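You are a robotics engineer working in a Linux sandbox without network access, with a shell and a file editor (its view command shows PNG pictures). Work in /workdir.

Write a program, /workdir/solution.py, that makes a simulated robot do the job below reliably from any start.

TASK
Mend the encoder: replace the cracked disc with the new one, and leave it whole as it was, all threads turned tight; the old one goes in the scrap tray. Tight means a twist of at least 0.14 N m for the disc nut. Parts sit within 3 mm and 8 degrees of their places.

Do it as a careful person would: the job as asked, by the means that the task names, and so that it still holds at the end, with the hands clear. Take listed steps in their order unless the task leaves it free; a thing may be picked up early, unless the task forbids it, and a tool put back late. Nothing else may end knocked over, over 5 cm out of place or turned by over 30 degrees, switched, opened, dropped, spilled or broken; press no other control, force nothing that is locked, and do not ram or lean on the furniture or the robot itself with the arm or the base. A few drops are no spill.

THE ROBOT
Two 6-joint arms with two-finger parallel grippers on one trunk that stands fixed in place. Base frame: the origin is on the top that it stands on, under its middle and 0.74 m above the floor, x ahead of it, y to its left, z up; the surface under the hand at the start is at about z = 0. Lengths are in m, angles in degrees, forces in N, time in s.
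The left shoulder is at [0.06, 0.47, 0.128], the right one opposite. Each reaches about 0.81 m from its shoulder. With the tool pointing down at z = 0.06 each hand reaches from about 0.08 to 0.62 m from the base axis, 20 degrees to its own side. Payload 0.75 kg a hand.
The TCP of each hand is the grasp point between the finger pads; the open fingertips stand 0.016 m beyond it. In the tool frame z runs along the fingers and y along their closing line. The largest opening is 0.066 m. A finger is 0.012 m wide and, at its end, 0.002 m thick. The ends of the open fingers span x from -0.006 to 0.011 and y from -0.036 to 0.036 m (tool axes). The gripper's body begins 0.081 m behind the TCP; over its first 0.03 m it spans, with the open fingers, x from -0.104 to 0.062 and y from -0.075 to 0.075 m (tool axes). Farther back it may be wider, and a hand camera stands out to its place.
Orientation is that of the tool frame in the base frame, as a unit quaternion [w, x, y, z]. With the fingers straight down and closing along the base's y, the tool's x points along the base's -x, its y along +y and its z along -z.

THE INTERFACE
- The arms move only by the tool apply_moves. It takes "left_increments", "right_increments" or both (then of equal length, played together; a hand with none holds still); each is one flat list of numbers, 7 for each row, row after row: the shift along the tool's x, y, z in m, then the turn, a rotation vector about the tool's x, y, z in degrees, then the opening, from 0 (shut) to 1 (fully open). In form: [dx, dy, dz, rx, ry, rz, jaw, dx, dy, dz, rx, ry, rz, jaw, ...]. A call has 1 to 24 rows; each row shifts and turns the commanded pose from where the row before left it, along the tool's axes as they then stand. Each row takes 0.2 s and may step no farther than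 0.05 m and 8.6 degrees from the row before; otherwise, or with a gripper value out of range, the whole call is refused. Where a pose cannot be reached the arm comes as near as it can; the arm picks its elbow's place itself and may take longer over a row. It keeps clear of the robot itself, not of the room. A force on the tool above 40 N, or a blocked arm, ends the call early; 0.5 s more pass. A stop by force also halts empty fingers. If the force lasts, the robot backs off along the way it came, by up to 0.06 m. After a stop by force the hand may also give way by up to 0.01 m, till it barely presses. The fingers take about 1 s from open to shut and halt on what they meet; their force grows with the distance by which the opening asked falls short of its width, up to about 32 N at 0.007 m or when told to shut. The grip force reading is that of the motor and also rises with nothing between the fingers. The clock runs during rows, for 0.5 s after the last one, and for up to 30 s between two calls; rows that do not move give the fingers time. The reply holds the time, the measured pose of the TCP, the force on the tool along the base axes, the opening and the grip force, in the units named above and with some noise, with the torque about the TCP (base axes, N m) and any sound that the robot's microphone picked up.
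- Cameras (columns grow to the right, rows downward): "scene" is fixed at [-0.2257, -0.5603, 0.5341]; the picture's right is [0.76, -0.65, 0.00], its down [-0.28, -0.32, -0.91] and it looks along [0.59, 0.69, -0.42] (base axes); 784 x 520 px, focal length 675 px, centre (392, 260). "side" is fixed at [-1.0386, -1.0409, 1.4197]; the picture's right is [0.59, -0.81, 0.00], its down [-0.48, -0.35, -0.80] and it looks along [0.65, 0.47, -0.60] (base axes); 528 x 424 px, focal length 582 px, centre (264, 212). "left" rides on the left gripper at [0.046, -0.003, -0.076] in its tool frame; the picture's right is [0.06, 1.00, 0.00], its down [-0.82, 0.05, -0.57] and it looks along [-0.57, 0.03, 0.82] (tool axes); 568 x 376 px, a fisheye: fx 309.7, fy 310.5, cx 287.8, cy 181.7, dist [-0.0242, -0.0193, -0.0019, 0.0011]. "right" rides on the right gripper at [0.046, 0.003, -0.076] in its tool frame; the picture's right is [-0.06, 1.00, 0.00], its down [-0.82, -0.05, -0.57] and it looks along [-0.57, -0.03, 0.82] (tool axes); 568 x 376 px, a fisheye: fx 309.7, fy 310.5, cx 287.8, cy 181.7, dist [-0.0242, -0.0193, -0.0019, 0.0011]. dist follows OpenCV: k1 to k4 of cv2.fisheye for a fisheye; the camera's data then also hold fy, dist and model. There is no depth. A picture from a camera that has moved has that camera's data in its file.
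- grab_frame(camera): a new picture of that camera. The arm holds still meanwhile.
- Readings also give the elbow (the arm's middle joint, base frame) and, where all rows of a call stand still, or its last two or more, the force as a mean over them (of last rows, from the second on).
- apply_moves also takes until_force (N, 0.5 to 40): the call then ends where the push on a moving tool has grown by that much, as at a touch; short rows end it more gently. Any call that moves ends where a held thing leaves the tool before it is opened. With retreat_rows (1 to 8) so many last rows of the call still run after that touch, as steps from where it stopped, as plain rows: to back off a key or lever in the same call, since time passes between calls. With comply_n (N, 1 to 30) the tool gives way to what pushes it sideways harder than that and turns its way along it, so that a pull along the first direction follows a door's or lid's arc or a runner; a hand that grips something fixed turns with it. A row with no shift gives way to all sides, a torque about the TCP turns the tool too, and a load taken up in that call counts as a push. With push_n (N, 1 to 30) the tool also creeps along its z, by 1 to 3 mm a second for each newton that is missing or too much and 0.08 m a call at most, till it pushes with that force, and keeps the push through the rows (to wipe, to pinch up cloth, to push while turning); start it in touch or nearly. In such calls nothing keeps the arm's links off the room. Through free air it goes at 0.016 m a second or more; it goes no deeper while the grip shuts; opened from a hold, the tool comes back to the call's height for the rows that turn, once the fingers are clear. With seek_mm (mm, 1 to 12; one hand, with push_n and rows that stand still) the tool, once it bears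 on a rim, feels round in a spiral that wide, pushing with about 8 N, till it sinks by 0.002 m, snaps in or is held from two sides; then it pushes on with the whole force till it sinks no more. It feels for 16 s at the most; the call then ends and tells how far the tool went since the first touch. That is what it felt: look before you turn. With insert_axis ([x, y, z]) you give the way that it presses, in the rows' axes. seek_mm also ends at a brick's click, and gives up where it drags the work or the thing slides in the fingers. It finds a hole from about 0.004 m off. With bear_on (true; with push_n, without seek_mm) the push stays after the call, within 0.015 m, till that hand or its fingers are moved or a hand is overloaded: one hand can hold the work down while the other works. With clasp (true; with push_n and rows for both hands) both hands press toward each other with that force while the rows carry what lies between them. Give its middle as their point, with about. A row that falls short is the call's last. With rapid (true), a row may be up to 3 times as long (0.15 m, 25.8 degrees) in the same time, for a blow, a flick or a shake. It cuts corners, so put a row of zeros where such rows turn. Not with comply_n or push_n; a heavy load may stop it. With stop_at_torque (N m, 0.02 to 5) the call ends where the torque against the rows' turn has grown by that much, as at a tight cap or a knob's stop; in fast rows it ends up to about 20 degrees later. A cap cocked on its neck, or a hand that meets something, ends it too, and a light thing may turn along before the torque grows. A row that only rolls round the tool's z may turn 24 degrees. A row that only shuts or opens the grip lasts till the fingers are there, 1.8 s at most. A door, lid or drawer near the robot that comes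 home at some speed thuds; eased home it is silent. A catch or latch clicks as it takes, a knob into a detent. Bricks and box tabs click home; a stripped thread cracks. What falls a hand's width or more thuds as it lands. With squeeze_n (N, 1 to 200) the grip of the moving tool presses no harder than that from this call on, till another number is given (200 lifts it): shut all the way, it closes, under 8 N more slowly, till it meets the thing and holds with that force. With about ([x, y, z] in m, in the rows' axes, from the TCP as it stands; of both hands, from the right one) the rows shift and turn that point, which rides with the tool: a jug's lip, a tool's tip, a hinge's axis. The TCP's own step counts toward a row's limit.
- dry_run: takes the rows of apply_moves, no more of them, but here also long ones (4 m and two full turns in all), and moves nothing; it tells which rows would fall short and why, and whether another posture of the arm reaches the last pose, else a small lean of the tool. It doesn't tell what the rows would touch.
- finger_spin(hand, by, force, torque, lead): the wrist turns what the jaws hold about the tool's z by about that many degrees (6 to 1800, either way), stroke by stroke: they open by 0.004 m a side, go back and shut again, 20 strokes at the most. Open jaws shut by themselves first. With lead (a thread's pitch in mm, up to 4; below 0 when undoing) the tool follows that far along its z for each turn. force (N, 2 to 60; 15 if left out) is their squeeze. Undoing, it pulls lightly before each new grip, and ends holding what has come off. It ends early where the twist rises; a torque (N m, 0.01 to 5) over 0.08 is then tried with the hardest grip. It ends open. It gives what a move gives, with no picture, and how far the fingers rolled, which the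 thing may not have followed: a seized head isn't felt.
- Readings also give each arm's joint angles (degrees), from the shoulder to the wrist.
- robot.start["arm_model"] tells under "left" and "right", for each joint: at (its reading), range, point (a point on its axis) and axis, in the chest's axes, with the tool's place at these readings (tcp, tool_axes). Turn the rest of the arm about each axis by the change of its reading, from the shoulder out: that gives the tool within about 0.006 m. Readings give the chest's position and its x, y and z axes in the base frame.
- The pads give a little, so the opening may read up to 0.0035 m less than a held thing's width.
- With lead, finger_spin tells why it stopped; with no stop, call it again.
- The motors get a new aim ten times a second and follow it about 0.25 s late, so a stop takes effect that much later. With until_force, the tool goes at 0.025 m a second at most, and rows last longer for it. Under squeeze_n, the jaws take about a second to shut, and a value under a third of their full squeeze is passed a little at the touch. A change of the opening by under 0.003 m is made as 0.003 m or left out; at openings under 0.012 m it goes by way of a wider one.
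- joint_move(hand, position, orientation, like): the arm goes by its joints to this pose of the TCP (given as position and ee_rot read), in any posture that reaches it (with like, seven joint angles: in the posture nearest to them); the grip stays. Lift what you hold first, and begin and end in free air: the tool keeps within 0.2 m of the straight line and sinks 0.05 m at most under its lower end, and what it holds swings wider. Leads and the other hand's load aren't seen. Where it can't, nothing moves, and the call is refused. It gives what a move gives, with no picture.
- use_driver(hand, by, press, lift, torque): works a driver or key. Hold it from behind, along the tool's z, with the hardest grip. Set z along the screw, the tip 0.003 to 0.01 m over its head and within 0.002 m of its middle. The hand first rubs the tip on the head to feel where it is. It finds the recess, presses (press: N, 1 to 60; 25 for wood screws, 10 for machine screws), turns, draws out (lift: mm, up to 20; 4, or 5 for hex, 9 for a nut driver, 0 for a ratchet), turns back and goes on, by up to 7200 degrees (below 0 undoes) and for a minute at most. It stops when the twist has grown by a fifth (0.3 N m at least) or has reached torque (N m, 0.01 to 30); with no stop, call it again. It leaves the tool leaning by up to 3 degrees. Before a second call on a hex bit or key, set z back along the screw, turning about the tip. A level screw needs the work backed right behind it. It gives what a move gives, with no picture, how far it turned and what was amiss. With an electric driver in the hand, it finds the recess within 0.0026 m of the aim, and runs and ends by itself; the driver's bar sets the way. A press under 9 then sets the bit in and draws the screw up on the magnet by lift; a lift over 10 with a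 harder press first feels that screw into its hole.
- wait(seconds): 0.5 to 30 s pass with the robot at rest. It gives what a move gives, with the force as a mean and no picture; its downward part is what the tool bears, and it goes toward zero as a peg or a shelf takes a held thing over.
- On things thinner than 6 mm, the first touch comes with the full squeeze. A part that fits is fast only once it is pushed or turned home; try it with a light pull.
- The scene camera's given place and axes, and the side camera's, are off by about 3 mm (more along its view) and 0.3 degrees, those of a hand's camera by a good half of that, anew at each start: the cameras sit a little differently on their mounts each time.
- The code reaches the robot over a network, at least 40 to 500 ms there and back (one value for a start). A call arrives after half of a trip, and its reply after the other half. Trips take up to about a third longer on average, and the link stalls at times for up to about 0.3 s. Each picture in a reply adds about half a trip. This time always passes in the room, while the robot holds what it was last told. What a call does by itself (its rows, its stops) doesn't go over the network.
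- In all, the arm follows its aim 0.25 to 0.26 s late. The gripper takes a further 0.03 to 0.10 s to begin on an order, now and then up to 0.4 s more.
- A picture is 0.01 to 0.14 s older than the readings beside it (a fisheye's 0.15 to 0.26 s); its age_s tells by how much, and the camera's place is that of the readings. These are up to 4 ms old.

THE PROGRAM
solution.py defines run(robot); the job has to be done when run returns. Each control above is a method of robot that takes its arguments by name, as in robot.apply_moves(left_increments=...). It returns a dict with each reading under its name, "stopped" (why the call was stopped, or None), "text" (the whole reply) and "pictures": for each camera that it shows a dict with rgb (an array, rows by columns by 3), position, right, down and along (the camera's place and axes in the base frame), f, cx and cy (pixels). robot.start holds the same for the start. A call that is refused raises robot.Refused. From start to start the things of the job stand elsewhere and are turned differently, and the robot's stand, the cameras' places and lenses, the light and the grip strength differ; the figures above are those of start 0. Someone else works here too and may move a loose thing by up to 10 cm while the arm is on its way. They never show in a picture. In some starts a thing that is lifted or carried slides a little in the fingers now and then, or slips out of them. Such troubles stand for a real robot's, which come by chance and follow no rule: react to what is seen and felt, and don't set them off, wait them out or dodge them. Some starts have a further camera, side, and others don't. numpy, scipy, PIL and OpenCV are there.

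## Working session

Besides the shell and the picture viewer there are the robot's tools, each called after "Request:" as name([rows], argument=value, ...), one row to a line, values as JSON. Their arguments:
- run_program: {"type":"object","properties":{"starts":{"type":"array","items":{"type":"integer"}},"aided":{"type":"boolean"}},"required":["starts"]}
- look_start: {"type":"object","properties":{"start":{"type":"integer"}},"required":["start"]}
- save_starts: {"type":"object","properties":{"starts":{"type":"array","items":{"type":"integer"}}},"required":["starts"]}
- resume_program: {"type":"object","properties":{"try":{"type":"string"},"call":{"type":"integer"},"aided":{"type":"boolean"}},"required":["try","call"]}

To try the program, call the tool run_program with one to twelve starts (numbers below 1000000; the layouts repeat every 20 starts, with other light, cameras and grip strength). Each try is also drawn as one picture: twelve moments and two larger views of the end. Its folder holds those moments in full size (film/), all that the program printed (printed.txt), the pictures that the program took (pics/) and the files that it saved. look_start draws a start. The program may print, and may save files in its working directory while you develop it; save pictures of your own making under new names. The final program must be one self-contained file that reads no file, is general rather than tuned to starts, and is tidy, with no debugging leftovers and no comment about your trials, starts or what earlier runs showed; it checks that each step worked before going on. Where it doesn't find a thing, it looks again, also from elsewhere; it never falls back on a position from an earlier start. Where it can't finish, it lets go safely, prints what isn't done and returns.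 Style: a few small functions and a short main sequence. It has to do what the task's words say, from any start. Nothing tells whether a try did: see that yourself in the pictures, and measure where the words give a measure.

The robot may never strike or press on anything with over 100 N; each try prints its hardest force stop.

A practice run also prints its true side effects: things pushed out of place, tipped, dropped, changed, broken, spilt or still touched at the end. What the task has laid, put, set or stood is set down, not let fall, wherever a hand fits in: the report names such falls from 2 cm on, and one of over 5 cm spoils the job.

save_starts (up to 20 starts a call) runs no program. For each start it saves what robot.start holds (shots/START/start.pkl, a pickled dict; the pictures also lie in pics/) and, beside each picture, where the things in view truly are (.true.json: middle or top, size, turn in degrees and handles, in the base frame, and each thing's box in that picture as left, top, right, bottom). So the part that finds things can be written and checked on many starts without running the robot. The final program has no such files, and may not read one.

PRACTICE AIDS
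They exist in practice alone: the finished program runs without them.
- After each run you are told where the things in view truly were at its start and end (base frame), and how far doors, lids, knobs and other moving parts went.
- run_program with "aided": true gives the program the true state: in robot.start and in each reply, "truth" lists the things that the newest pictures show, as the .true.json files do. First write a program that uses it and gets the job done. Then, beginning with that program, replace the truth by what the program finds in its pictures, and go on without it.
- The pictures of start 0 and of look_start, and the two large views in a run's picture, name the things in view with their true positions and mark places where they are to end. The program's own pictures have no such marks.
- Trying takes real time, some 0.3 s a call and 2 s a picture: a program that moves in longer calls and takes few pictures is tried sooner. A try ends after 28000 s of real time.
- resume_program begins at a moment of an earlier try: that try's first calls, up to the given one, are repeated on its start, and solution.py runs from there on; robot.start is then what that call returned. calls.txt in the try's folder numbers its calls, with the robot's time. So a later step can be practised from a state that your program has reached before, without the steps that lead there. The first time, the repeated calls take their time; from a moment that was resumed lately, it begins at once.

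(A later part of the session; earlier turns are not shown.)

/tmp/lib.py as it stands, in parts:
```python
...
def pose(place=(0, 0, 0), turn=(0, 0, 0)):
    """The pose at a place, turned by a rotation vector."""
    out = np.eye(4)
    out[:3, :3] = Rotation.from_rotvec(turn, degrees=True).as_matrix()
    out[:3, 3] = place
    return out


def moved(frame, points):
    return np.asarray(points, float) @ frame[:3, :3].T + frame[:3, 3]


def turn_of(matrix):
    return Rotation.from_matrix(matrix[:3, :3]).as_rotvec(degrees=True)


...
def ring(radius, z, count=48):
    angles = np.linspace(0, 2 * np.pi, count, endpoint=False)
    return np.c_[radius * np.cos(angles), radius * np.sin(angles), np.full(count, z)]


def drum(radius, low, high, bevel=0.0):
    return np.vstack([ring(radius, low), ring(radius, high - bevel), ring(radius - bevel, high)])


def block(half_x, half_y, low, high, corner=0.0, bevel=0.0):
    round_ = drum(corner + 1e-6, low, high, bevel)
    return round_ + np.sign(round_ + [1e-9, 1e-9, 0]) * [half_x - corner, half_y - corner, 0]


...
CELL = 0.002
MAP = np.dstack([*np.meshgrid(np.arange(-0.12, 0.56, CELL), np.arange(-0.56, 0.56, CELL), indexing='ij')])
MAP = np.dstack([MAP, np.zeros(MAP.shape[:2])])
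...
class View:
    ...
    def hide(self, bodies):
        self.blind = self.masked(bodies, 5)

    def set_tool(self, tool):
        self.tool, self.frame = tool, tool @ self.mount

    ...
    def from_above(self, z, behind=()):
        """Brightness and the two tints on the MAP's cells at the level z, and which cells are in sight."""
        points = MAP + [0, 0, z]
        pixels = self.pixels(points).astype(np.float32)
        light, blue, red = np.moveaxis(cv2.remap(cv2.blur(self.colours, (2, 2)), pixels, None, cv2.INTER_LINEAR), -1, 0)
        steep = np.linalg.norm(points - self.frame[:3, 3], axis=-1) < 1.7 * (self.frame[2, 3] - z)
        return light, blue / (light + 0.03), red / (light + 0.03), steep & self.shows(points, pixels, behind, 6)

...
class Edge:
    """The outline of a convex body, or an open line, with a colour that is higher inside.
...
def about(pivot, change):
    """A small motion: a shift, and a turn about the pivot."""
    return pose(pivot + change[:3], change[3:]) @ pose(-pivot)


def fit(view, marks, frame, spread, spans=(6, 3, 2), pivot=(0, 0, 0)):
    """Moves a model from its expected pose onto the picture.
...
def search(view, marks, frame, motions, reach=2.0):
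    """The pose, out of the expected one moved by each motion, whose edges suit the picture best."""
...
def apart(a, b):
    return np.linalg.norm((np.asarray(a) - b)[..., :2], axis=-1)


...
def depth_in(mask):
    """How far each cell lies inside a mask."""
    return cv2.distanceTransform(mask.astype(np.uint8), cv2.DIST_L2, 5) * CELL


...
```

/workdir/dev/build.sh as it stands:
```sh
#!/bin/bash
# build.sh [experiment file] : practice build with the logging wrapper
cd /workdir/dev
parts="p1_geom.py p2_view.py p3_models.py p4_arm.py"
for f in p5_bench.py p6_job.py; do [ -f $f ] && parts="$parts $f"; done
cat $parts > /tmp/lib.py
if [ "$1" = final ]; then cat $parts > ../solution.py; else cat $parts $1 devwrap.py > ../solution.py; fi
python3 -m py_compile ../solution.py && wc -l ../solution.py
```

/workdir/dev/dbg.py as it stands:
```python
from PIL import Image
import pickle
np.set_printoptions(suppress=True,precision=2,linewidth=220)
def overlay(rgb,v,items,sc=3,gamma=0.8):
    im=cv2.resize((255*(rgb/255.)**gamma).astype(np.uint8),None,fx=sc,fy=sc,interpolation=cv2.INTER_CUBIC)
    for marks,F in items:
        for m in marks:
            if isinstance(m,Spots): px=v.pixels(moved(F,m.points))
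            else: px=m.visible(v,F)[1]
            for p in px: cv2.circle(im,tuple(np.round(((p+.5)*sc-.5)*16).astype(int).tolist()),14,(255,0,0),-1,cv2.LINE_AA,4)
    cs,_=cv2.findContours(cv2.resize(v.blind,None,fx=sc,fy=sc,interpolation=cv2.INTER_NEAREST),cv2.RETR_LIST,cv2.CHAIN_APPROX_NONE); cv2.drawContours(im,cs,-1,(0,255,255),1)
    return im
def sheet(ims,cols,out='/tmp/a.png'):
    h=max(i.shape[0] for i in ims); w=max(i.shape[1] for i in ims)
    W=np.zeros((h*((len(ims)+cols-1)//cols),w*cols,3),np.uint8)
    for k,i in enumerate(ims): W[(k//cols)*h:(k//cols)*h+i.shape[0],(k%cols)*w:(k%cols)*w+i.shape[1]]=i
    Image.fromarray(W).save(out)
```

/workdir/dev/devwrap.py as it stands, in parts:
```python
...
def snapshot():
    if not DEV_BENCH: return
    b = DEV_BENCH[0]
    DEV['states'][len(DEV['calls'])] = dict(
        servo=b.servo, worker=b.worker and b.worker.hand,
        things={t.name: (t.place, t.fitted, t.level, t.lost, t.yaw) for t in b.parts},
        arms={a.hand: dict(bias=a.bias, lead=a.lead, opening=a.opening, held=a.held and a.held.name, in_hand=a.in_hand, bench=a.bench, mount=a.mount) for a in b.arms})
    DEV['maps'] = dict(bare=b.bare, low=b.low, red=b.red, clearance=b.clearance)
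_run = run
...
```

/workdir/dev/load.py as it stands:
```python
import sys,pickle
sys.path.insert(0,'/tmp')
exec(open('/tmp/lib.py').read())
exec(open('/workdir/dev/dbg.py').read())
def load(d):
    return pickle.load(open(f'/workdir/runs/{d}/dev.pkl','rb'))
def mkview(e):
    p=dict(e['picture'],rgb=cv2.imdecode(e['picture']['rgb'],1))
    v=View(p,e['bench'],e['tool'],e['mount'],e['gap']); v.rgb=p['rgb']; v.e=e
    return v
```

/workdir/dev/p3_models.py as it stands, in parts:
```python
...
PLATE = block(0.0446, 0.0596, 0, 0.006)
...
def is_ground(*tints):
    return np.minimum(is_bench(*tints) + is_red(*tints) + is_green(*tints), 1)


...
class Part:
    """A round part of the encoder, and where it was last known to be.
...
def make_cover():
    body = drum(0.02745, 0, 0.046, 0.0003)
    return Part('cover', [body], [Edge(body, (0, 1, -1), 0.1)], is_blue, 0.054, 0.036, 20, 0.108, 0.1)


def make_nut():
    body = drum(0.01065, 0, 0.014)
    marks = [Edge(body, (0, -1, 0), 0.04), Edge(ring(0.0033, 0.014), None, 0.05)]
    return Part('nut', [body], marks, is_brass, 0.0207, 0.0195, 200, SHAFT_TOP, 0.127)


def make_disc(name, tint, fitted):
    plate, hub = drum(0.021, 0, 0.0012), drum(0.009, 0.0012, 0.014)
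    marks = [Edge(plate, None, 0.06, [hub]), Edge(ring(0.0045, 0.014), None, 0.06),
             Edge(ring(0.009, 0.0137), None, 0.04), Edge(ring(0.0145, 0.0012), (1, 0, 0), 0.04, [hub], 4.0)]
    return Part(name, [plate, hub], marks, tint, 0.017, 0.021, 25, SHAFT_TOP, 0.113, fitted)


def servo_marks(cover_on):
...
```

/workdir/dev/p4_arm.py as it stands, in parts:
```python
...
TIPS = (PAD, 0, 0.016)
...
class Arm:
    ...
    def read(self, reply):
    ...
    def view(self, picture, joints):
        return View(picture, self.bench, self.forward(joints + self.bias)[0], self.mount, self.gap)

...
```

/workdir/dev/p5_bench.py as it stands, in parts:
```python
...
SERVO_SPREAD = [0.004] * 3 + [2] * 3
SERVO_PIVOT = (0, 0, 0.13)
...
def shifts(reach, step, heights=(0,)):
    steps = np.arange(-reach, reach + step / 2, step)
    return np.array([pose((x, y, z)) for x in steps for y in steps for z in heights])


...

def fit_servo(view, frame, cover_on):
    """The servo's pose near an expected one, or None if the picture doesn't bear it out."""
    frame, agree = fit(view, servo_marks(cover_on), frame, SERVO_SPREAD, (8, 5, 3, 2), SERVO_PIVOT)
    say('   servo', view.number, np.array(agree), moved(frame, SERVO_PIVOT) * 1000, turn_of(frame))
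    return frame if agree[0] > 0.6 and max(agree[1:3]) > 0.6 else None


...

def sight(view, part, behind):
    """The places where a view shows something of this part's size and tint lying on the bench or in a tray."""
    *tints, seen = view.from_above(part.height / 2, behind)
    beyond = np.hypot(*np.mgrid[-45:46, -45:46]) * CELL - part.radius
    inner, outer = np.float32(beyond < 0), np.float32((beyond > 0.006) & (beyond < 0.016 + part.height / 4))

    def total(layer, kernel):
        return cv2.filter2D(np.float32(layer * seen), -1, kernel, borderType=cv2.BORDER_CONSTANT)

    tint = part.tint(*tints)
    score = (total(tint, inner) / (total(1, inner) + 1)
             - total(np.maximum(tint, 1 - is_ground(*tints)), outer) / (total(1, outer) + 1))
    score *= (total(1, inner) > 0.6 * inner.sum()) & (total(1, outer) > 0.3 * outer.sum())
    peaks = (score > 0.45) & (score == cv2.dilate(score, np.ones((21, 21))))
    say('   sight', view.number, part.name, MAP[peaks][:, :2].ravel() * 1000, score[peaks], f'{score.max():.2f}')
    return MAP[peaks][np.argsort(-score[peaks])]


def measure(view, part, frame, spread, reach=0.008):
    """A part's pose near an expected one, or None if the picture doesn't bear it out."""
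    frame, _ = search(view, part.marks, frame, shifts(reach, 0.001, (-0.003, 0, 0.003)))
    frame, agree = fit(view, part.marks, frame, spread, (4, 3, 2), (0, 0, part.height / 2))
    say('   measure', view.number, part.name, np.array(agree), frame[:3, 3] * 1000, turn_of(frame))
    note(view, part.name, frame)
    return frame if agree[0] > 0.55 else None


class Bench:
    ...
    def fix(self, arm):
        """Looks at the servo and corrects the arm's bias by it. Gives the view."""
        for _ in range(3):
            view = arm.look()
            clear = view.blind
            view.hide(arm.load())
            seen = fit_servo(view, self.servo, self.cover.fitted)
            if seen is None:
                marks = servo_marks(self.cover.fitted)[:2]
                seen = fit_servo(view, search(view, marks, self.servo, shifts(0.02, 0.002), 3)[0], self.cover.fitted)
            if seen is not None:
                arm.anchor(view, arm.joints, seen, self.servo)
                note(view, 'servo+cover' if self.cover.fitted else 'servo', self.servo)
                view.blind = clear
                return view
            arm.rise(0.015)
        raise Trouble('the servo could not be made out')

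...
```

View /tmp/a.png

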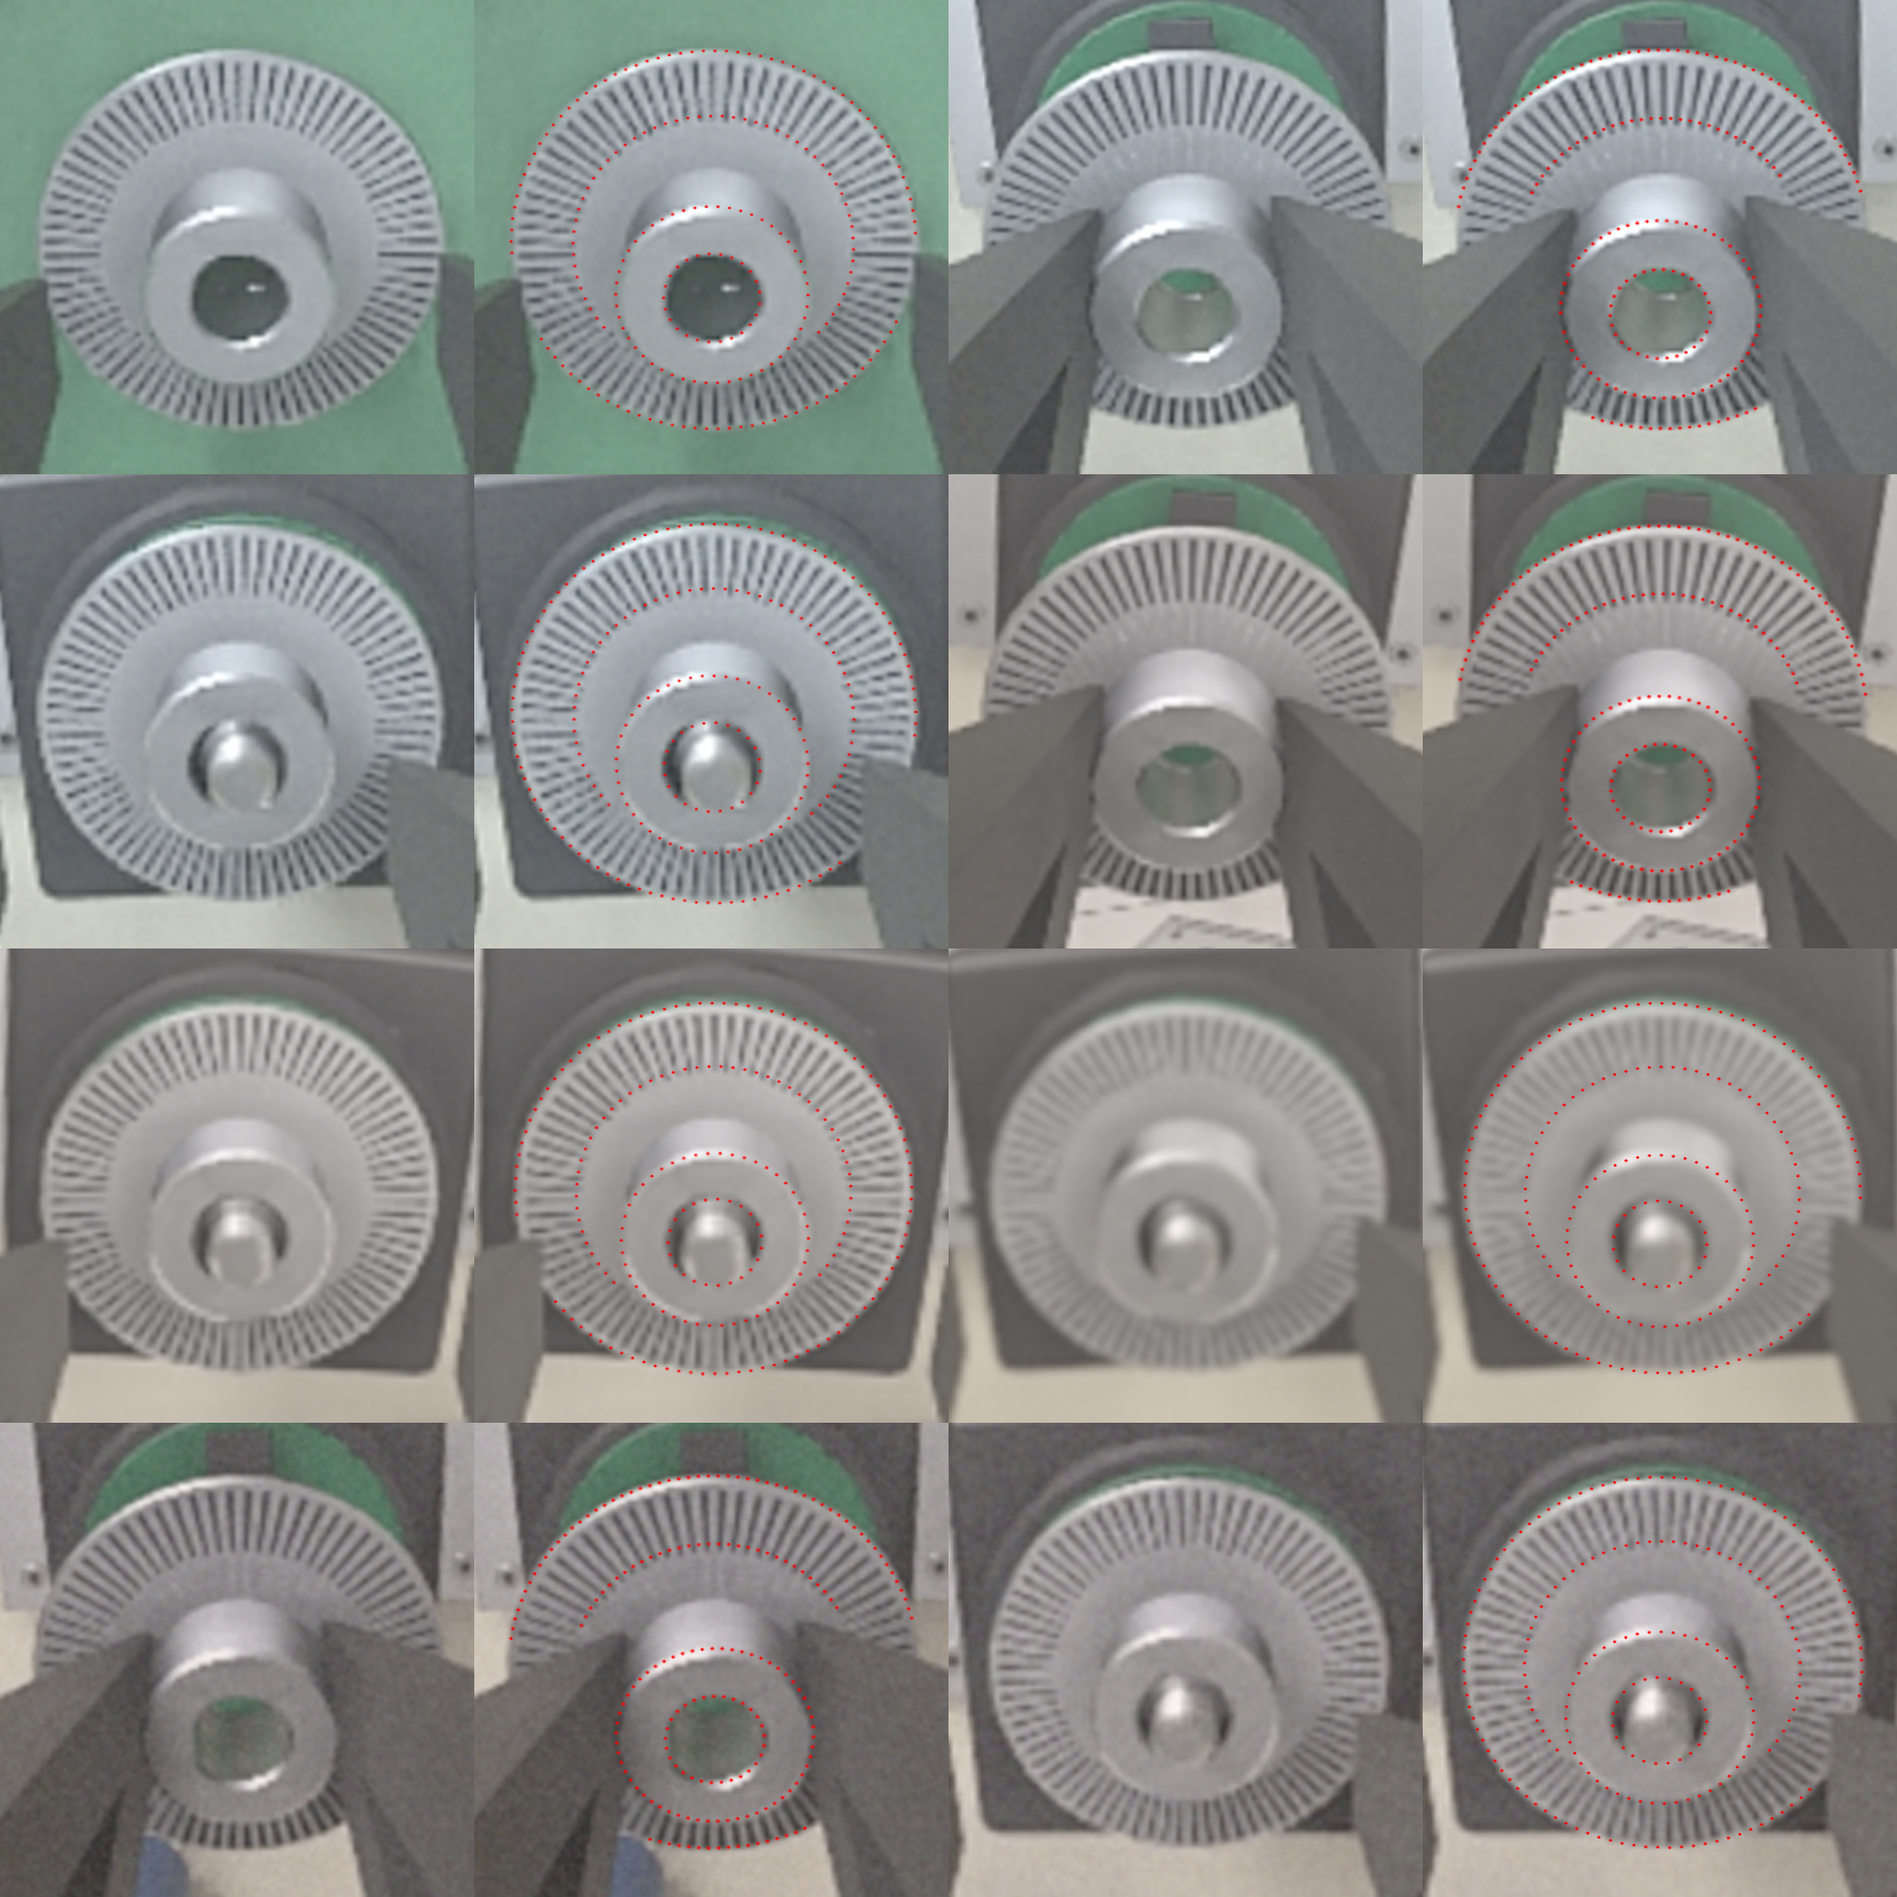

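```bash
cd /workdir/dev; python3 - <<'EOF'
s=open('p3_models.py').read()
s=s.replace("""    body = drum(0.01065, 0, 0.014)
    marks = [Edge(body, (0, -1, 0), 0.04), Edge(ring(0.0033, 0.014), None, 0.05)]
    return Part('nut', [body], marks,""","""    marks = [Edge(drum(0.01086, 0.0045, 0.014)), Edge(ring(0.0034, 0.014)), Edge(ring(0.0108, 0.014))]
    return Part('nut', [drum(0.01086, 0, 0.014)], marks,""")
s=s.replace("""drum(0.021, 0, 0.0012), drum(0.009, 0.0012, 0.014)""","""drum(0.02125, 0, 0.0012), drum(0.009, 0.0012, 0.014)""")
s=s.replace("Edge(ring(0.0045, 0.014), None, 0.06)","Edge(ring(0.00462, 0.014), None, 0.06)")
s=s.replace("Edge(ring(0.009, 0.0137), None, 0.04), Edge(ring(0.0145, 0.0012)","Edge(ring(0.0091, 0.0137), None, 0.04), Edge(ring(0.014, 0.0012)")
open('p3_models.py','w').write(s)
s=open('p5_bench.py').read()
a=s.index("def fit_servo("); b=s.index("def sight(")
s=s[:a]+'''def fit_servo(view, guesses, cover_on):
    """The servo's pose near one of some expected ones, or None if the picture bears none out."""
    marks, angles = servo_marks(cover_on), range(-8, 9, 2)
    tilts = np.array([about(moved(guesses[0], SERVO_PIVOT), np.r_[0, 0, 0, a, b, 0]) for a in angles for b in angles])
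    best = sorted((search(view, marks[:2], guess, tilts, 3) for guess in guesses), key=lambda pair: -pair[1])[:2]
    fits = [fit(view, marks, frame, SERVO_SPREAD, (8, 5, 3), SERVO_PIVOT) for frame in [guesses[0]] + [pair[0] for pair in best]]
    frame, agree = fit(view, marks, max(fits, key=lambda pair: sum(pair[1]))[0], SERVO_SPREAD, (3, 2), SERVO_PIVOT)
    say('   servo', view.number, np.array(agree), moved(frame, SERVO_PIVOT) * 1000, turn_of(frame))
    return frame if agree[0] > 0.7 and max(agree[1:3]) > 0.7 else None


def find_servo(view, guess):
    """The pose of a covered servo that stands about here and is turned in any way, or None."""
    top = servo_marks(True)[3:]
    frame, _ = search(view, top, pose(guess), shifts(0.04, 0.004), 4)
    frame, _ = fit(view, top, frame, [0.01] * 3 + [0] * 3, (10, 6, 3))
    return fit_servo(view, [frame @ pose(turn=(0, 0, yaw)) for yaw in range(-90, 90, 5)], True)


'''+s[b:]
s=s.replace("""            seen = fit_servo(view, self.servo, self.cover.fitted)
            if seen is None:
                marks = servo_marks(self.cover.fitted)[:2]
                seen = fit_servo(view, search(view, marks, self.servo, shifts(0.02, 0.002), 3)[0], self.cover.fitted)
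""","""            top = servo_marks(self.cover.fitted)[-1 if self.cover.fitted else 0]
            shifted, _ = search(view, [top], self.servo, shifts(0.02, 0.002, (-0.008, 0, 0.008)), 3)
            seen = fit_servo(view, [self.servo, shifted], self.cover.fitted)
""")
s=s.replace("return frame if agree[0] > 0.55 else None","return frame if np.mean(agree[:2]) > 0.55 else None")
open('p5_bench.py','w').write(s)
EOF
./build.sh; cd ..; cat > dev/stest.py <<'EOF'
exec(open('/workdir/dev/load.py').read())
import glob,os,time
from multiprocessing import Pool
LOG=[]
def say(*a): LOG.append(a)
def note(*a): pass
parts={p.name:p for p in (make_cover(),make_nut(),make_disc('cracked disc',0,0),make_disc('new disc',0,0))}
def one(run):
    D=load(run); rng=np.random.default_rng(1); out=[]
    for n,name,F,tool in D['notes']:
        if not name.startswith('servo'): continue
        on=name!='servo'; e=D['views'][n]; res=[]
        for k in range(4):
            v=mkview(e); v.number=n
            T=tool if k==0 else about(tool[:3,3],np.r_[rng.normal(0,.005,3),rng.normal(0,1.5,3)])@tool
            v.set_tool(T)
            if e['held']: v.hide([moved(T@e['in_hand'],b) for b in parts[e['held']].bodies])
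            top=servo_marks(on)[-1 if on else 0]
            sh,_=search(v,[top],F,shifts(0.02,0.002,(-0.008,0,0.008)),3)
            seen=fit_servo(v,[F,sh],on)
            if seen is None: res.append('  None '+str(LOG[-1][2])); continue
            T2=F@np.linalg.inv(seen)@T
            d=(moved(T2,TIPS)-moved(tool,TIPS))*1000; a=np.linalg.norm(turn_of(T2@np.linalg.inv(tool)))
            res.append(f'{np.linalg.norm(d[:2]):.1f}/{d[2]:+.1f}/{a:.1f}'+('!!'+str(LOG[-1][2]) if np.linalg.norm(d)>1 or a>1 else ''))
        out.append(f'{run} {n} {name} {e["held"]} '+'  '.join(res))
    return out
t=time.time()
runs=sys.argv[1:]
with Pool(4) as P:
    for o in P.map(one,runs): print('\n'.join(l for l in o if '!!' in l or 'None [' in l)); print(len(o),'views')
print(time.time()-t)
EOF
nproc; python3 dev/stest.py 024_start0 $(cd runs; ls -d 026_*)
```

```text
1259 ../solution.py
2
024_start0 29 servo new disc 0.0/+0.0/0.0  0.0/+0.0/0.0  0.0/+0.0/0.0  9.9/-0.8/4.2!![0.74 0.86 1.  ]
024_start0 40 servo cover 0.0/-0.0/0.0    None [0.54 0.45 1.  ]  0.0/-0.0/0.0  0.0/-0.0/0.0
17 views
026_start1 36 servo cover 0.1/-0.0/0.0  0.9/+0.6/0.9!![0.98 1.   1.  ]  0.0/+0.0/0.0  0.1/-0.0/0.0
026_start1 37 servo cover 0.0/-0.0/0.0  0.0/+0.0/0.0  0.0/-0.0/0.0    None [0.61 0.77 0.5 ]
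14 views

13 views

6 views
026_start16 31 servo new disc 0.0/-0.0/0.0  0.0/-0.0/0.0  0.0/-0.0/0.0    None [0.4  0.83 1.  ]
026_start16 40 servo cover 0.0/+0.0/0.0    None [0.35 0.03 1.  ]  0.0/-0.0/0.0  0.0/+0.0/0.0
17 views

6 views

6 views
21.18988800048828
```

```bash
cd /workdir; cat > dev/maps.py <<'EOF'
exec(open('/workdir/dev/load.py').read())
ims=[]
for run in sys.argv[1:]:
    D=load(run); m=D['maps']
    im=np.zeros((*m['bare'].shape,3),np.uint8); im[m['low']]=(60,110,60); im[m['bare']]=(200,200,180); im[m['red']]=(220,40,40)
    c=(m['clearance']>0).astype(np.uint8); cs,_=cv2.findContours(c,cv2.RETR_LIST,cv2.CHAIN_APPROX_NONE); cv2.drawContours(im,cs,-1,(0,120,255),1)
    T=[v['truth'] for v in D['views']][12]
    for n,t in T.items():
        p=((np.array(t['centre'][:2])-MAP[0,0,:2])/CELL).astype(int); cv2.circle(im,(int(p[1]),int(p[0])),3,(255,0,255),-1)
        if n=='leaflet':
            a=np.radians(t['yaw']); R=np.array([[np.cos(a),-np.sin(a)],[np.sin(a),np.cos(a)]]); s=np.array(t['size'][:2])/2
            P=(np.array([[1,1],[1,-1],[-1,-1],[-1,1]])*s)@R.T+t['centre'][:2]; P=((P-MAP[0,0,:2])/CELL).astype(np.int32)[:,::-1]; cv2.polylines(im,[np.ascontiguousarray(P)],True,(255,0,255),1)
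    im=np.ascontiguousarray(im[::-1,::-1]); cv2.putText(im,run,(5,20),0,.6,(255,255,0),1); ims.append(im)
sheet(ims,3)
EOF
python3 dev/maps.py $(cd runs; ls -d 026_*)
```

```text
Traceback (most recent call last):
  File "/workdir/dev/maps.py", line 9, in <module>
    p=((np.array(t['centre'][:2])-MAP[0,0,:2])/CELL).astype(int); cv2.circle(im,(int(p[1]),int(p[0])),3,(255,0,255),-1)
                 ~^^^^^^^^^^
KeyError: 'centre'
```

View /tmp/a.png

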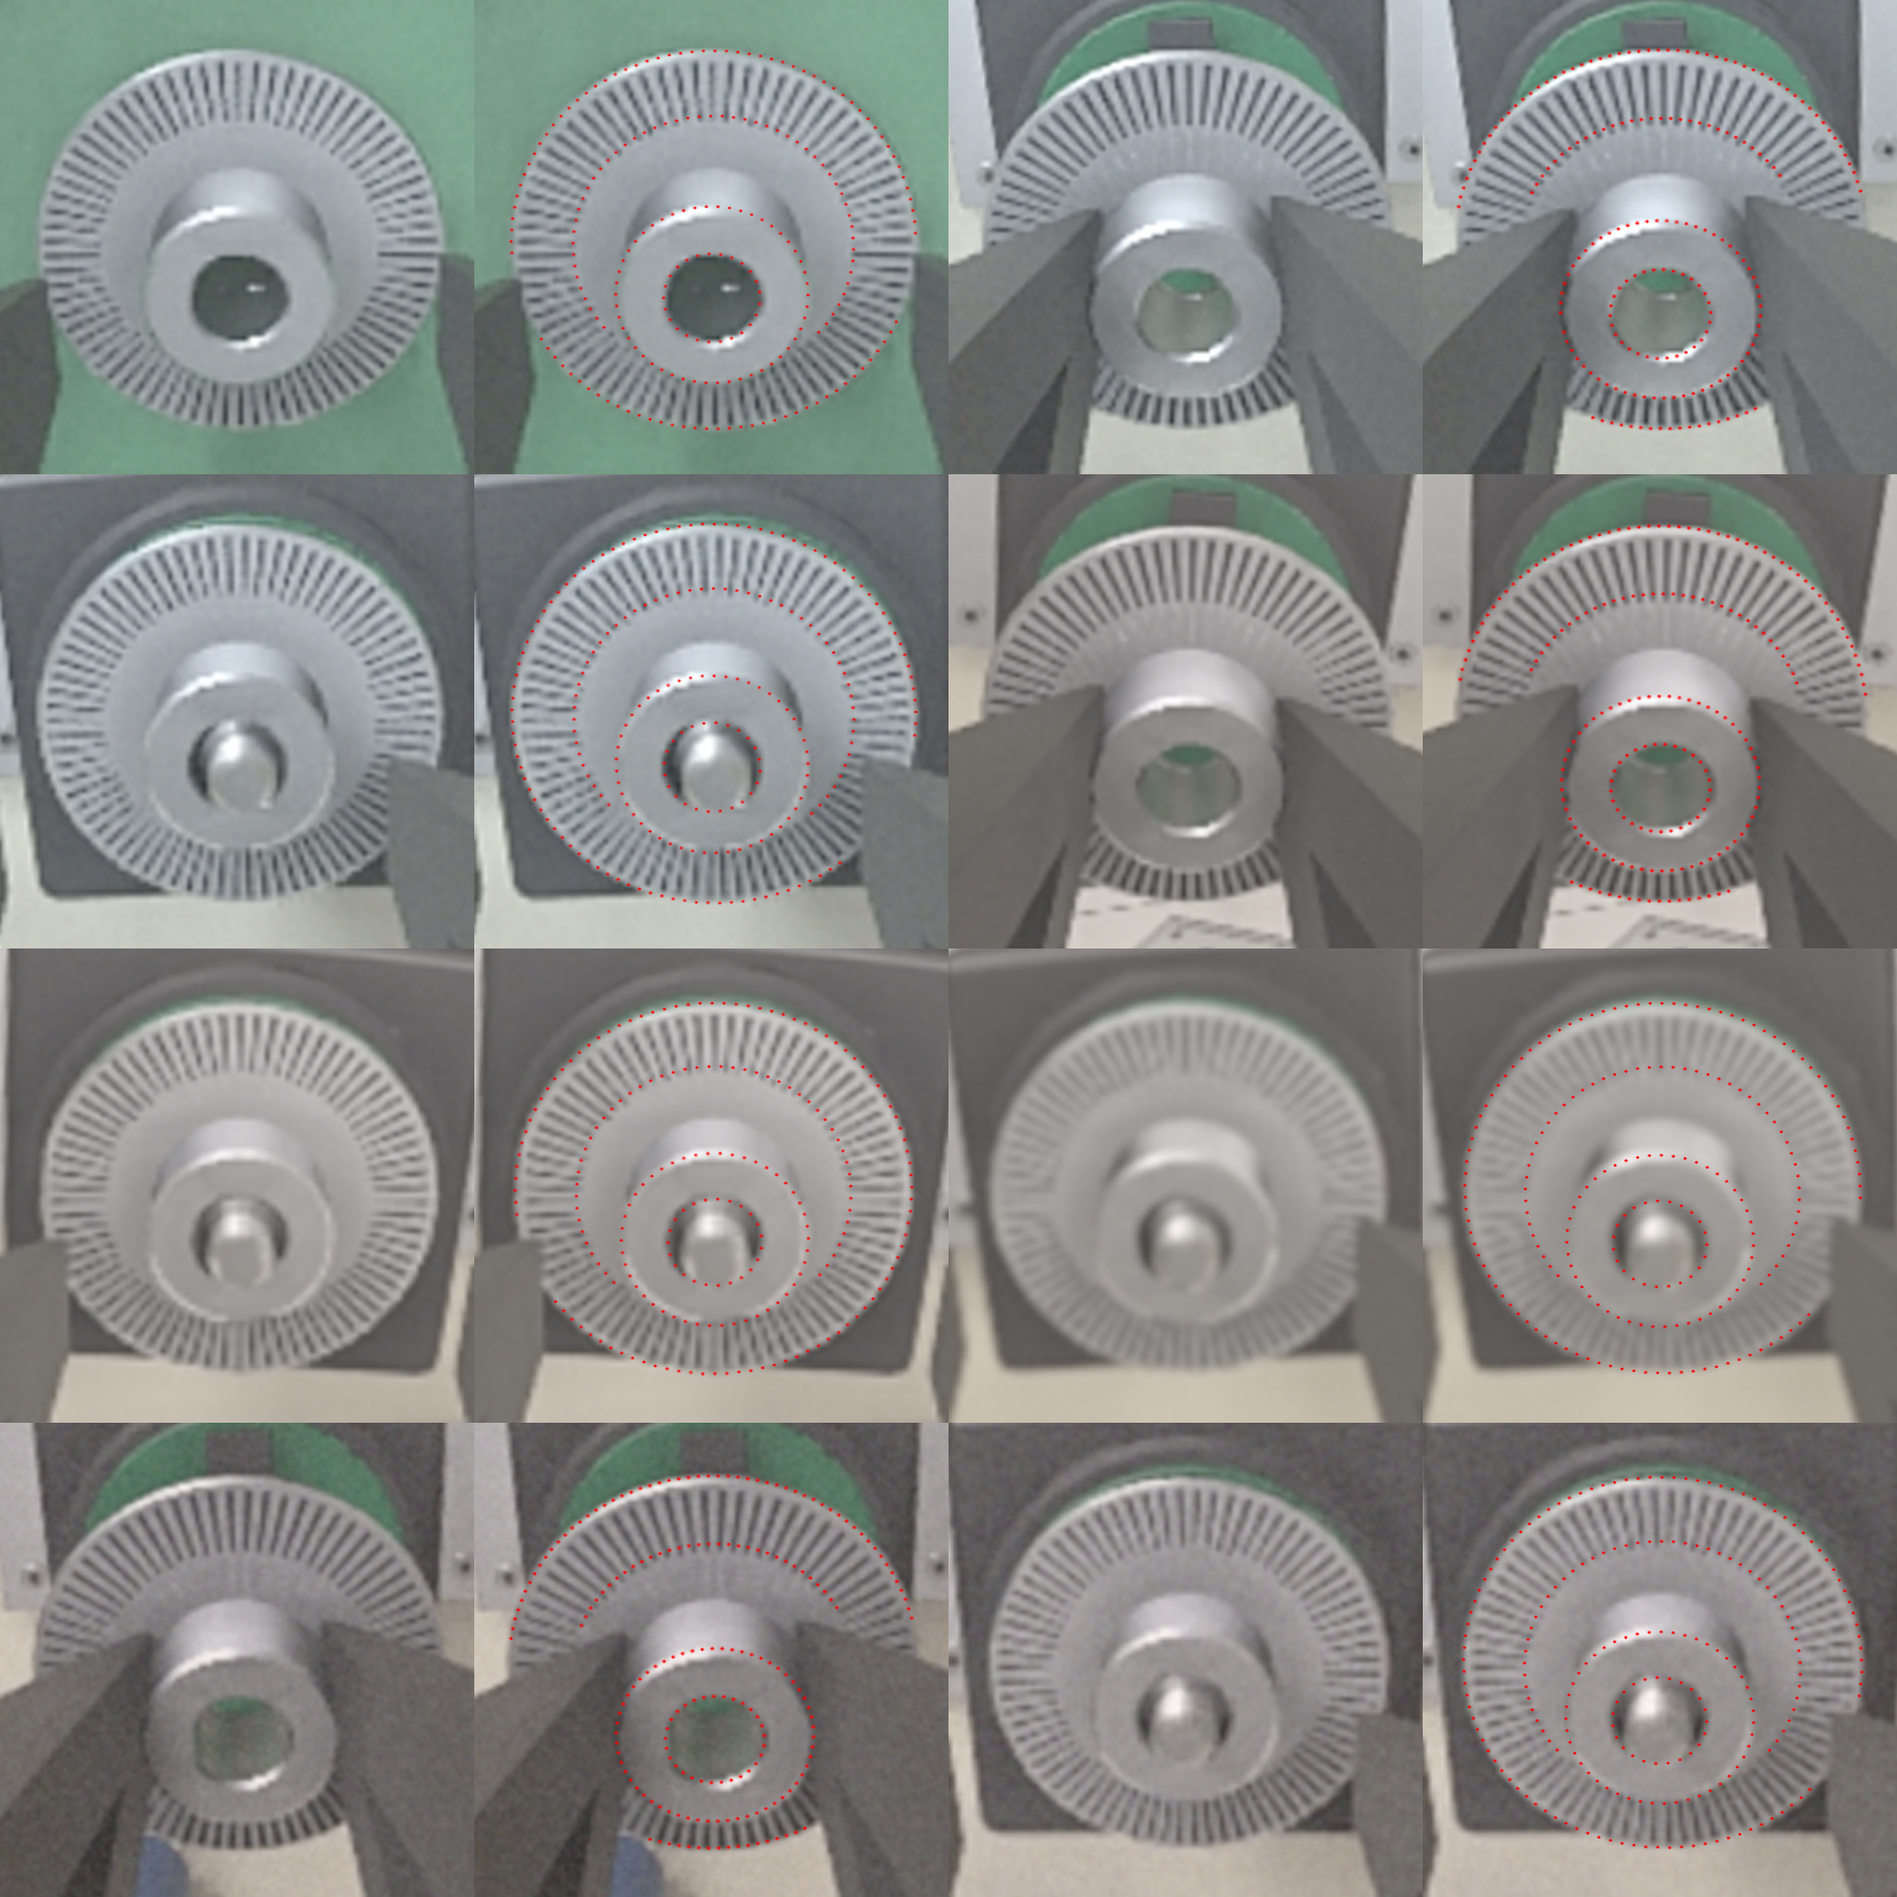

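```bash
cd /workdir; sed -i "s/    for n,t in T.items():/    for n,t in T.items():\n        if 'centre' not in t: continue/" dev/maps.py; python3 dev/maps.py $(cd runs; ls -d 026_*) && echo ok
```

```text
ok
```

View /tmp/a.png

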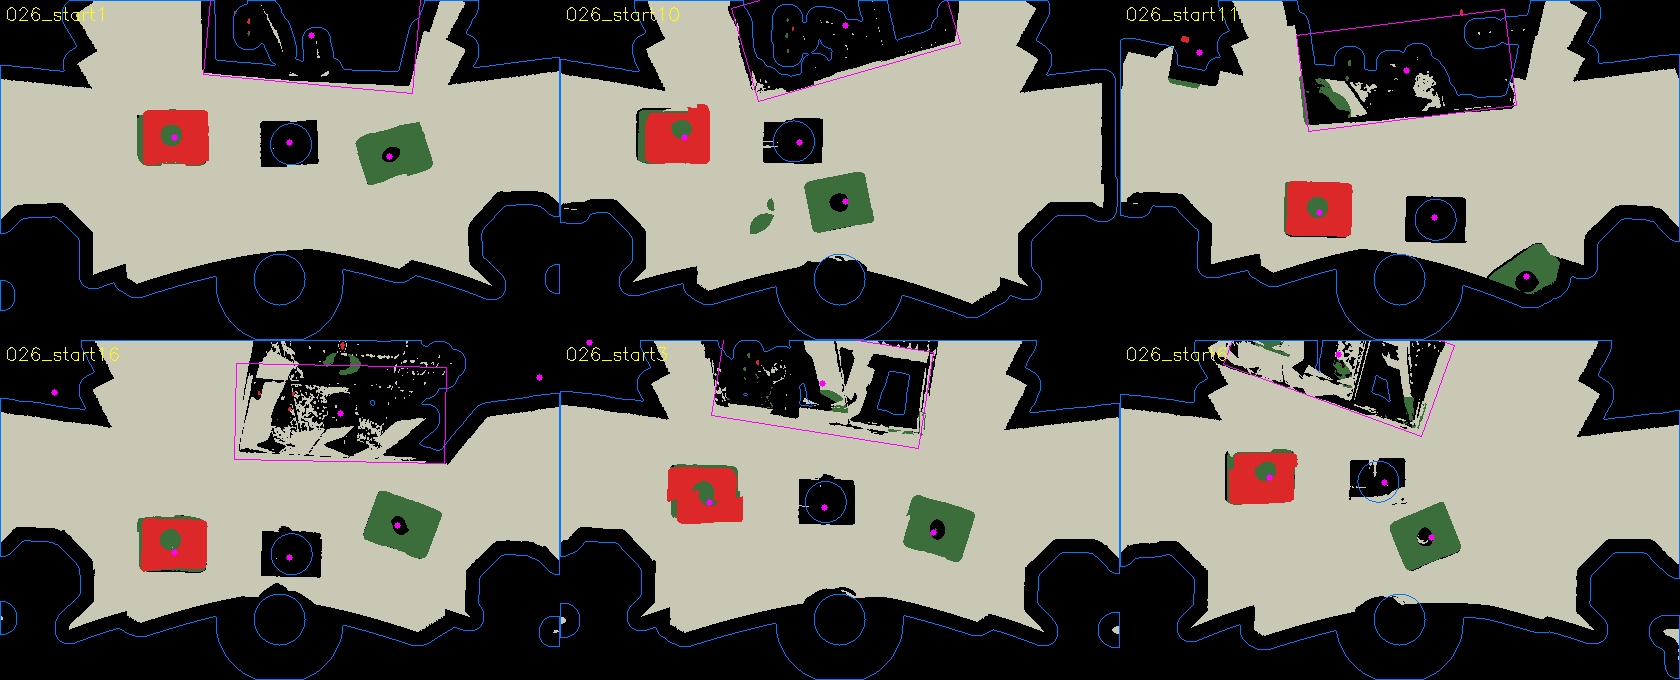

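```bash
cd /workdir; cat > dev/maps2.py <<'EOF'
exec(open('/workdir/dev/load.py').read())
ims=[]
for run in sys.argv[1:]:
    D=load(run); servo=list(D['states'].values())[-1]['servo']
    bodies=[moved(servo,b) for b in (PLATE,block(.03,.03,0,.1),drum(.028,.1,.146))]
    first=min(n[0] for n in D['notes'])
    E=[e for k,e in enumerate(D['views'][:first])]
    E=[e for e in E if np.any(e['bias'])]
    seen_any=np.zeros(MAP.shape[:2],bool); odd=seen_any.copy()
    for e in E:
        v=mkview(e); *t,seen=v.from_above(0,bodies); seen_any|=seen; odd|=seen&(is_ground(*t)<.5)
    ground=(seen_any&~odd)|(apart(MAP,servo[:3,3])<.085)
    im=np.zeros((*odd.shape,3),np.uint8); im[seen_any]=(90,60,60); im[ground]=(150,150,130)
    core=depth_in(ground)>0.016
    n,lab=cv2.connectedComponents(core.astype(np.uint8)); core=lab==np.bincount(lab[core]).argmax()
    from scipy.ndimage import binary_fill_holes
    low=binary_fill_holes(depth_in(~core)<0.016); low=depth_in(depth_in(~low)<0.04)>0.04
    cs,_=cv2.findContours(low.astype(np.uint8),cv2.RETR_LIST,cv2.CHAIN_APPROX_NONE); cv2.drawContours(im,cs,-1,(0,120,255),1)
    T=[v['truth'] for v in D['views']][first]
    for n,t in T.items():
        if n=='leaflet':
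            a=np.radians(t['yaw']); R=np.array([[np.cos(a),-np.sin(a)],[np.sin(a),np.cos(a)]]); s=np.array(t['size'][:2])/2
            P=(np.array([[1,1],[1,-1],[-1,-1],[-1,1]])*s)@R.T+t['centre'][:2]; P=((P-MAP[0,0,:2])/CELL).astype(np.int32)[:,::-1]; cv2.polylines(im,[np.ascontiguousarray(P)],True,(255,0,255),1)
    im=np.ascontiguousarray(im[::-1,::-1]); cv2.putText(im,run+f' {len(E)}',(5,20),0,.6,(255,255,0),1); ims.append(im)
sheet(ims,3)
EOF
python3 dev/maps2.py $(cd runs; ls -d 026_*) 024_start0 && echo ok
```

```text
ok
```

View /tmp/a.png

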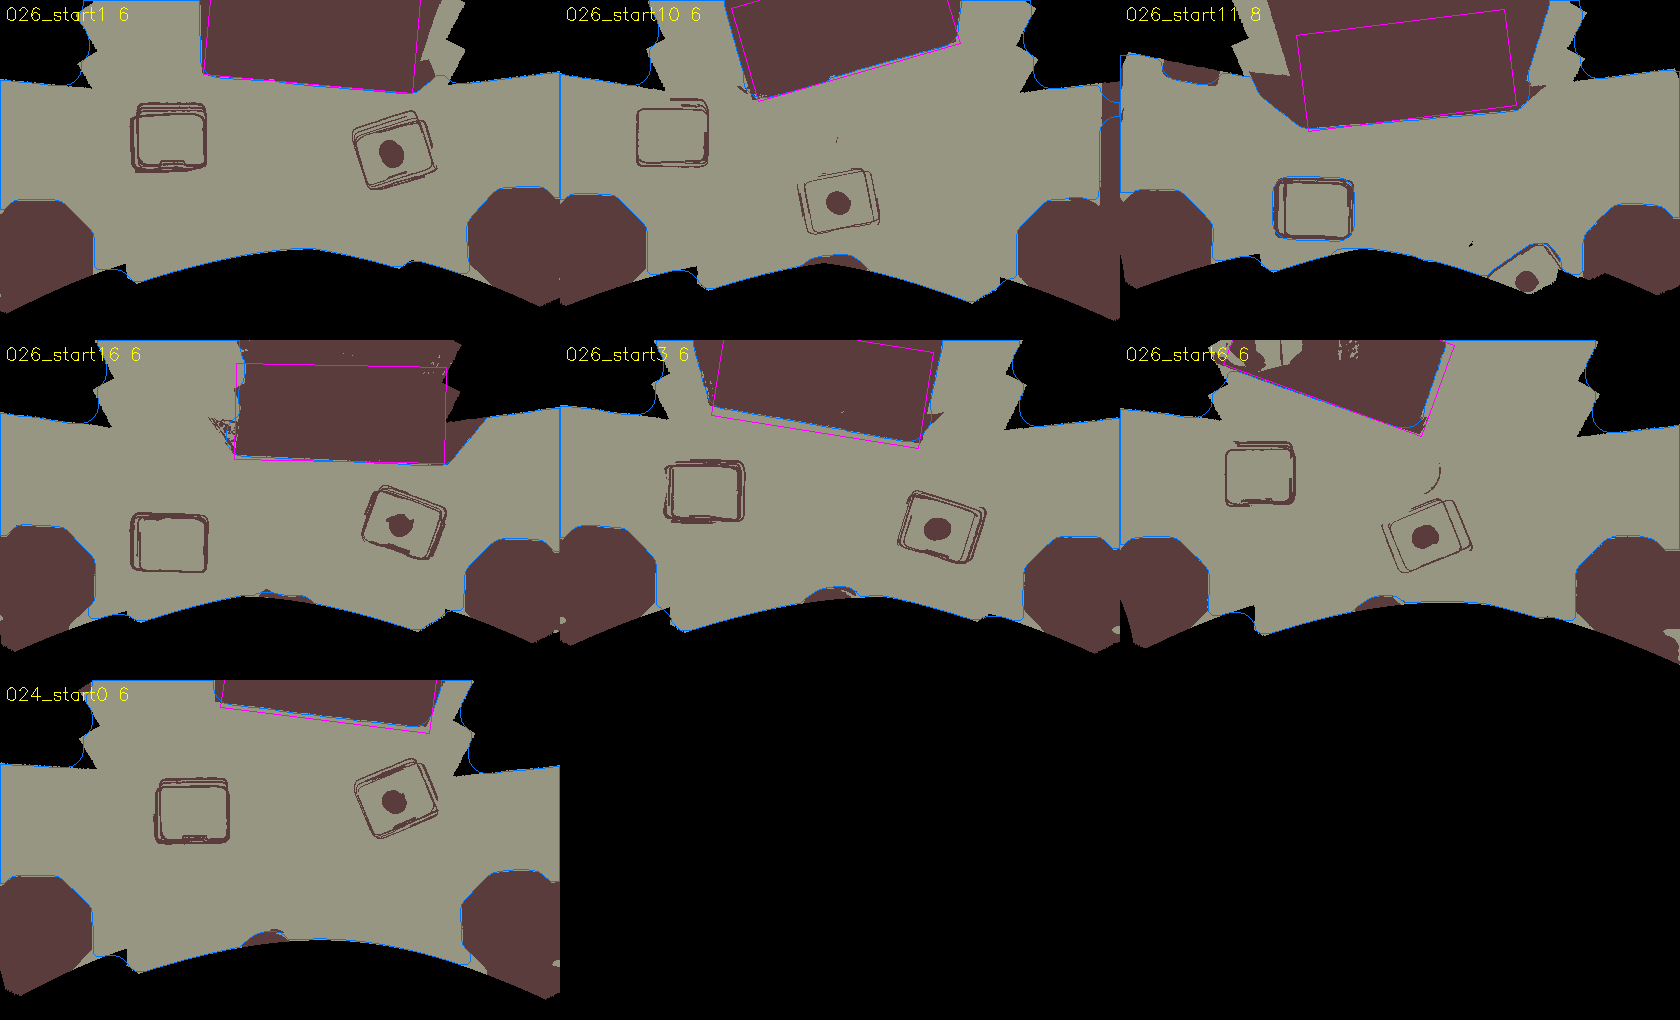

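```bash
cd /workdir; grep -n "cover\|Once\|choose" runs/026_start16/printed.txt | cut -c1-200; python3 - <<'EOF'
import pickle, numpy as np
for run in ('026_start16','026_start10','026_start1','026_start3','026_start6','026_start11'):
    D=pickle.load(open(f'/workdir/runs/{run}/dev.pkl','rb'))
    last={}
    for k,(n,kw,r) in enumerate(D['calls'],1):
        for t in r.get('truth') or []:
            if 'centre' not in t: continue
            nm=t['name']; c=np.array(t['centre'])
            held=[a['held'] for a in D['states'].get(k,D['states'].get(k-1,{'arms':{}}))['arms'].values()]+[a['held'] for a in D['states'].get(k-1,{'arms':{}})['arms'].values()]
            if nm in last and not any(h and h in nm for h in held) and c[2]<0.05 and last[nm][0][2]<0.05 and (np.linalg.norm(c-last[nm][0])>0.0025 or abs(t['yaw']-last[nm][1])>3): print(run,k,nm,last[nm],'->',c,t['yaw'],t['tilt'])
            last[nm]=(c,t['yaw'],k)
EOF
```

```text
11:[34s #22] grip cover gap 54.2 [ 1.97 -1.11 35.2 ]
13:[41s #26] choose [264. -72.   0.] [264. -72.   0.]
14:[53s #33] set down cover [264.34 -70.87  -1.71] [0.6 1.  3.6] ([0.26, -0.066, 0.023], -96.0, 0)
31:[159s #92] choose [  88. -176.    0.] [  88. -176.    0.]
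36:[196s #116] choose [248.  48.   0.] [248.  48.   0.]
42:[236s #139] choose [156.25 222.     4.  ] [155.8  215.45   4.  ]
98:[463s #271]    sight 37 cover [266. -72.] [0.88] 0.88
99:[463s #271]    measure 37 cover [0.96] [264.46 -71.39  -2.12] [ 0.01 -0.1   0.  ]
100:[466s #274]    measure 38 cover [0.98] [264.53 -71.36  -1.29] [ 0.01 -0.1  -0.  ]
101:[471s #277] grip cover gap 53.6 [ 1.29 -0.87 35.08]
103:[480s #282]    measure 39 cover [0.85] [128.93 -24.08 153.2 ] [ 0.42 -0.38 -0.07]
106:[482s #284]    measure 40 cover [0.91] [130.42 -23.77 114.48] [ 1.29 -0.76 -0.06]
111:[495s #293]    measure 41 cover [0.98] [130.51 -24.39 100.07] [-0.07  0.15  0.  ]
026_start10 165 disc nut (array([0.201, 0.206, 0.007]), 106.0, 164) -> [0.146 0.123 0.007] 107.0 0
026_start10 179 encoder cover (array([0.093, 0.139, 0.023]), -90.0, 178) -> [0.084 0.141 0.023] -89.0 0
```

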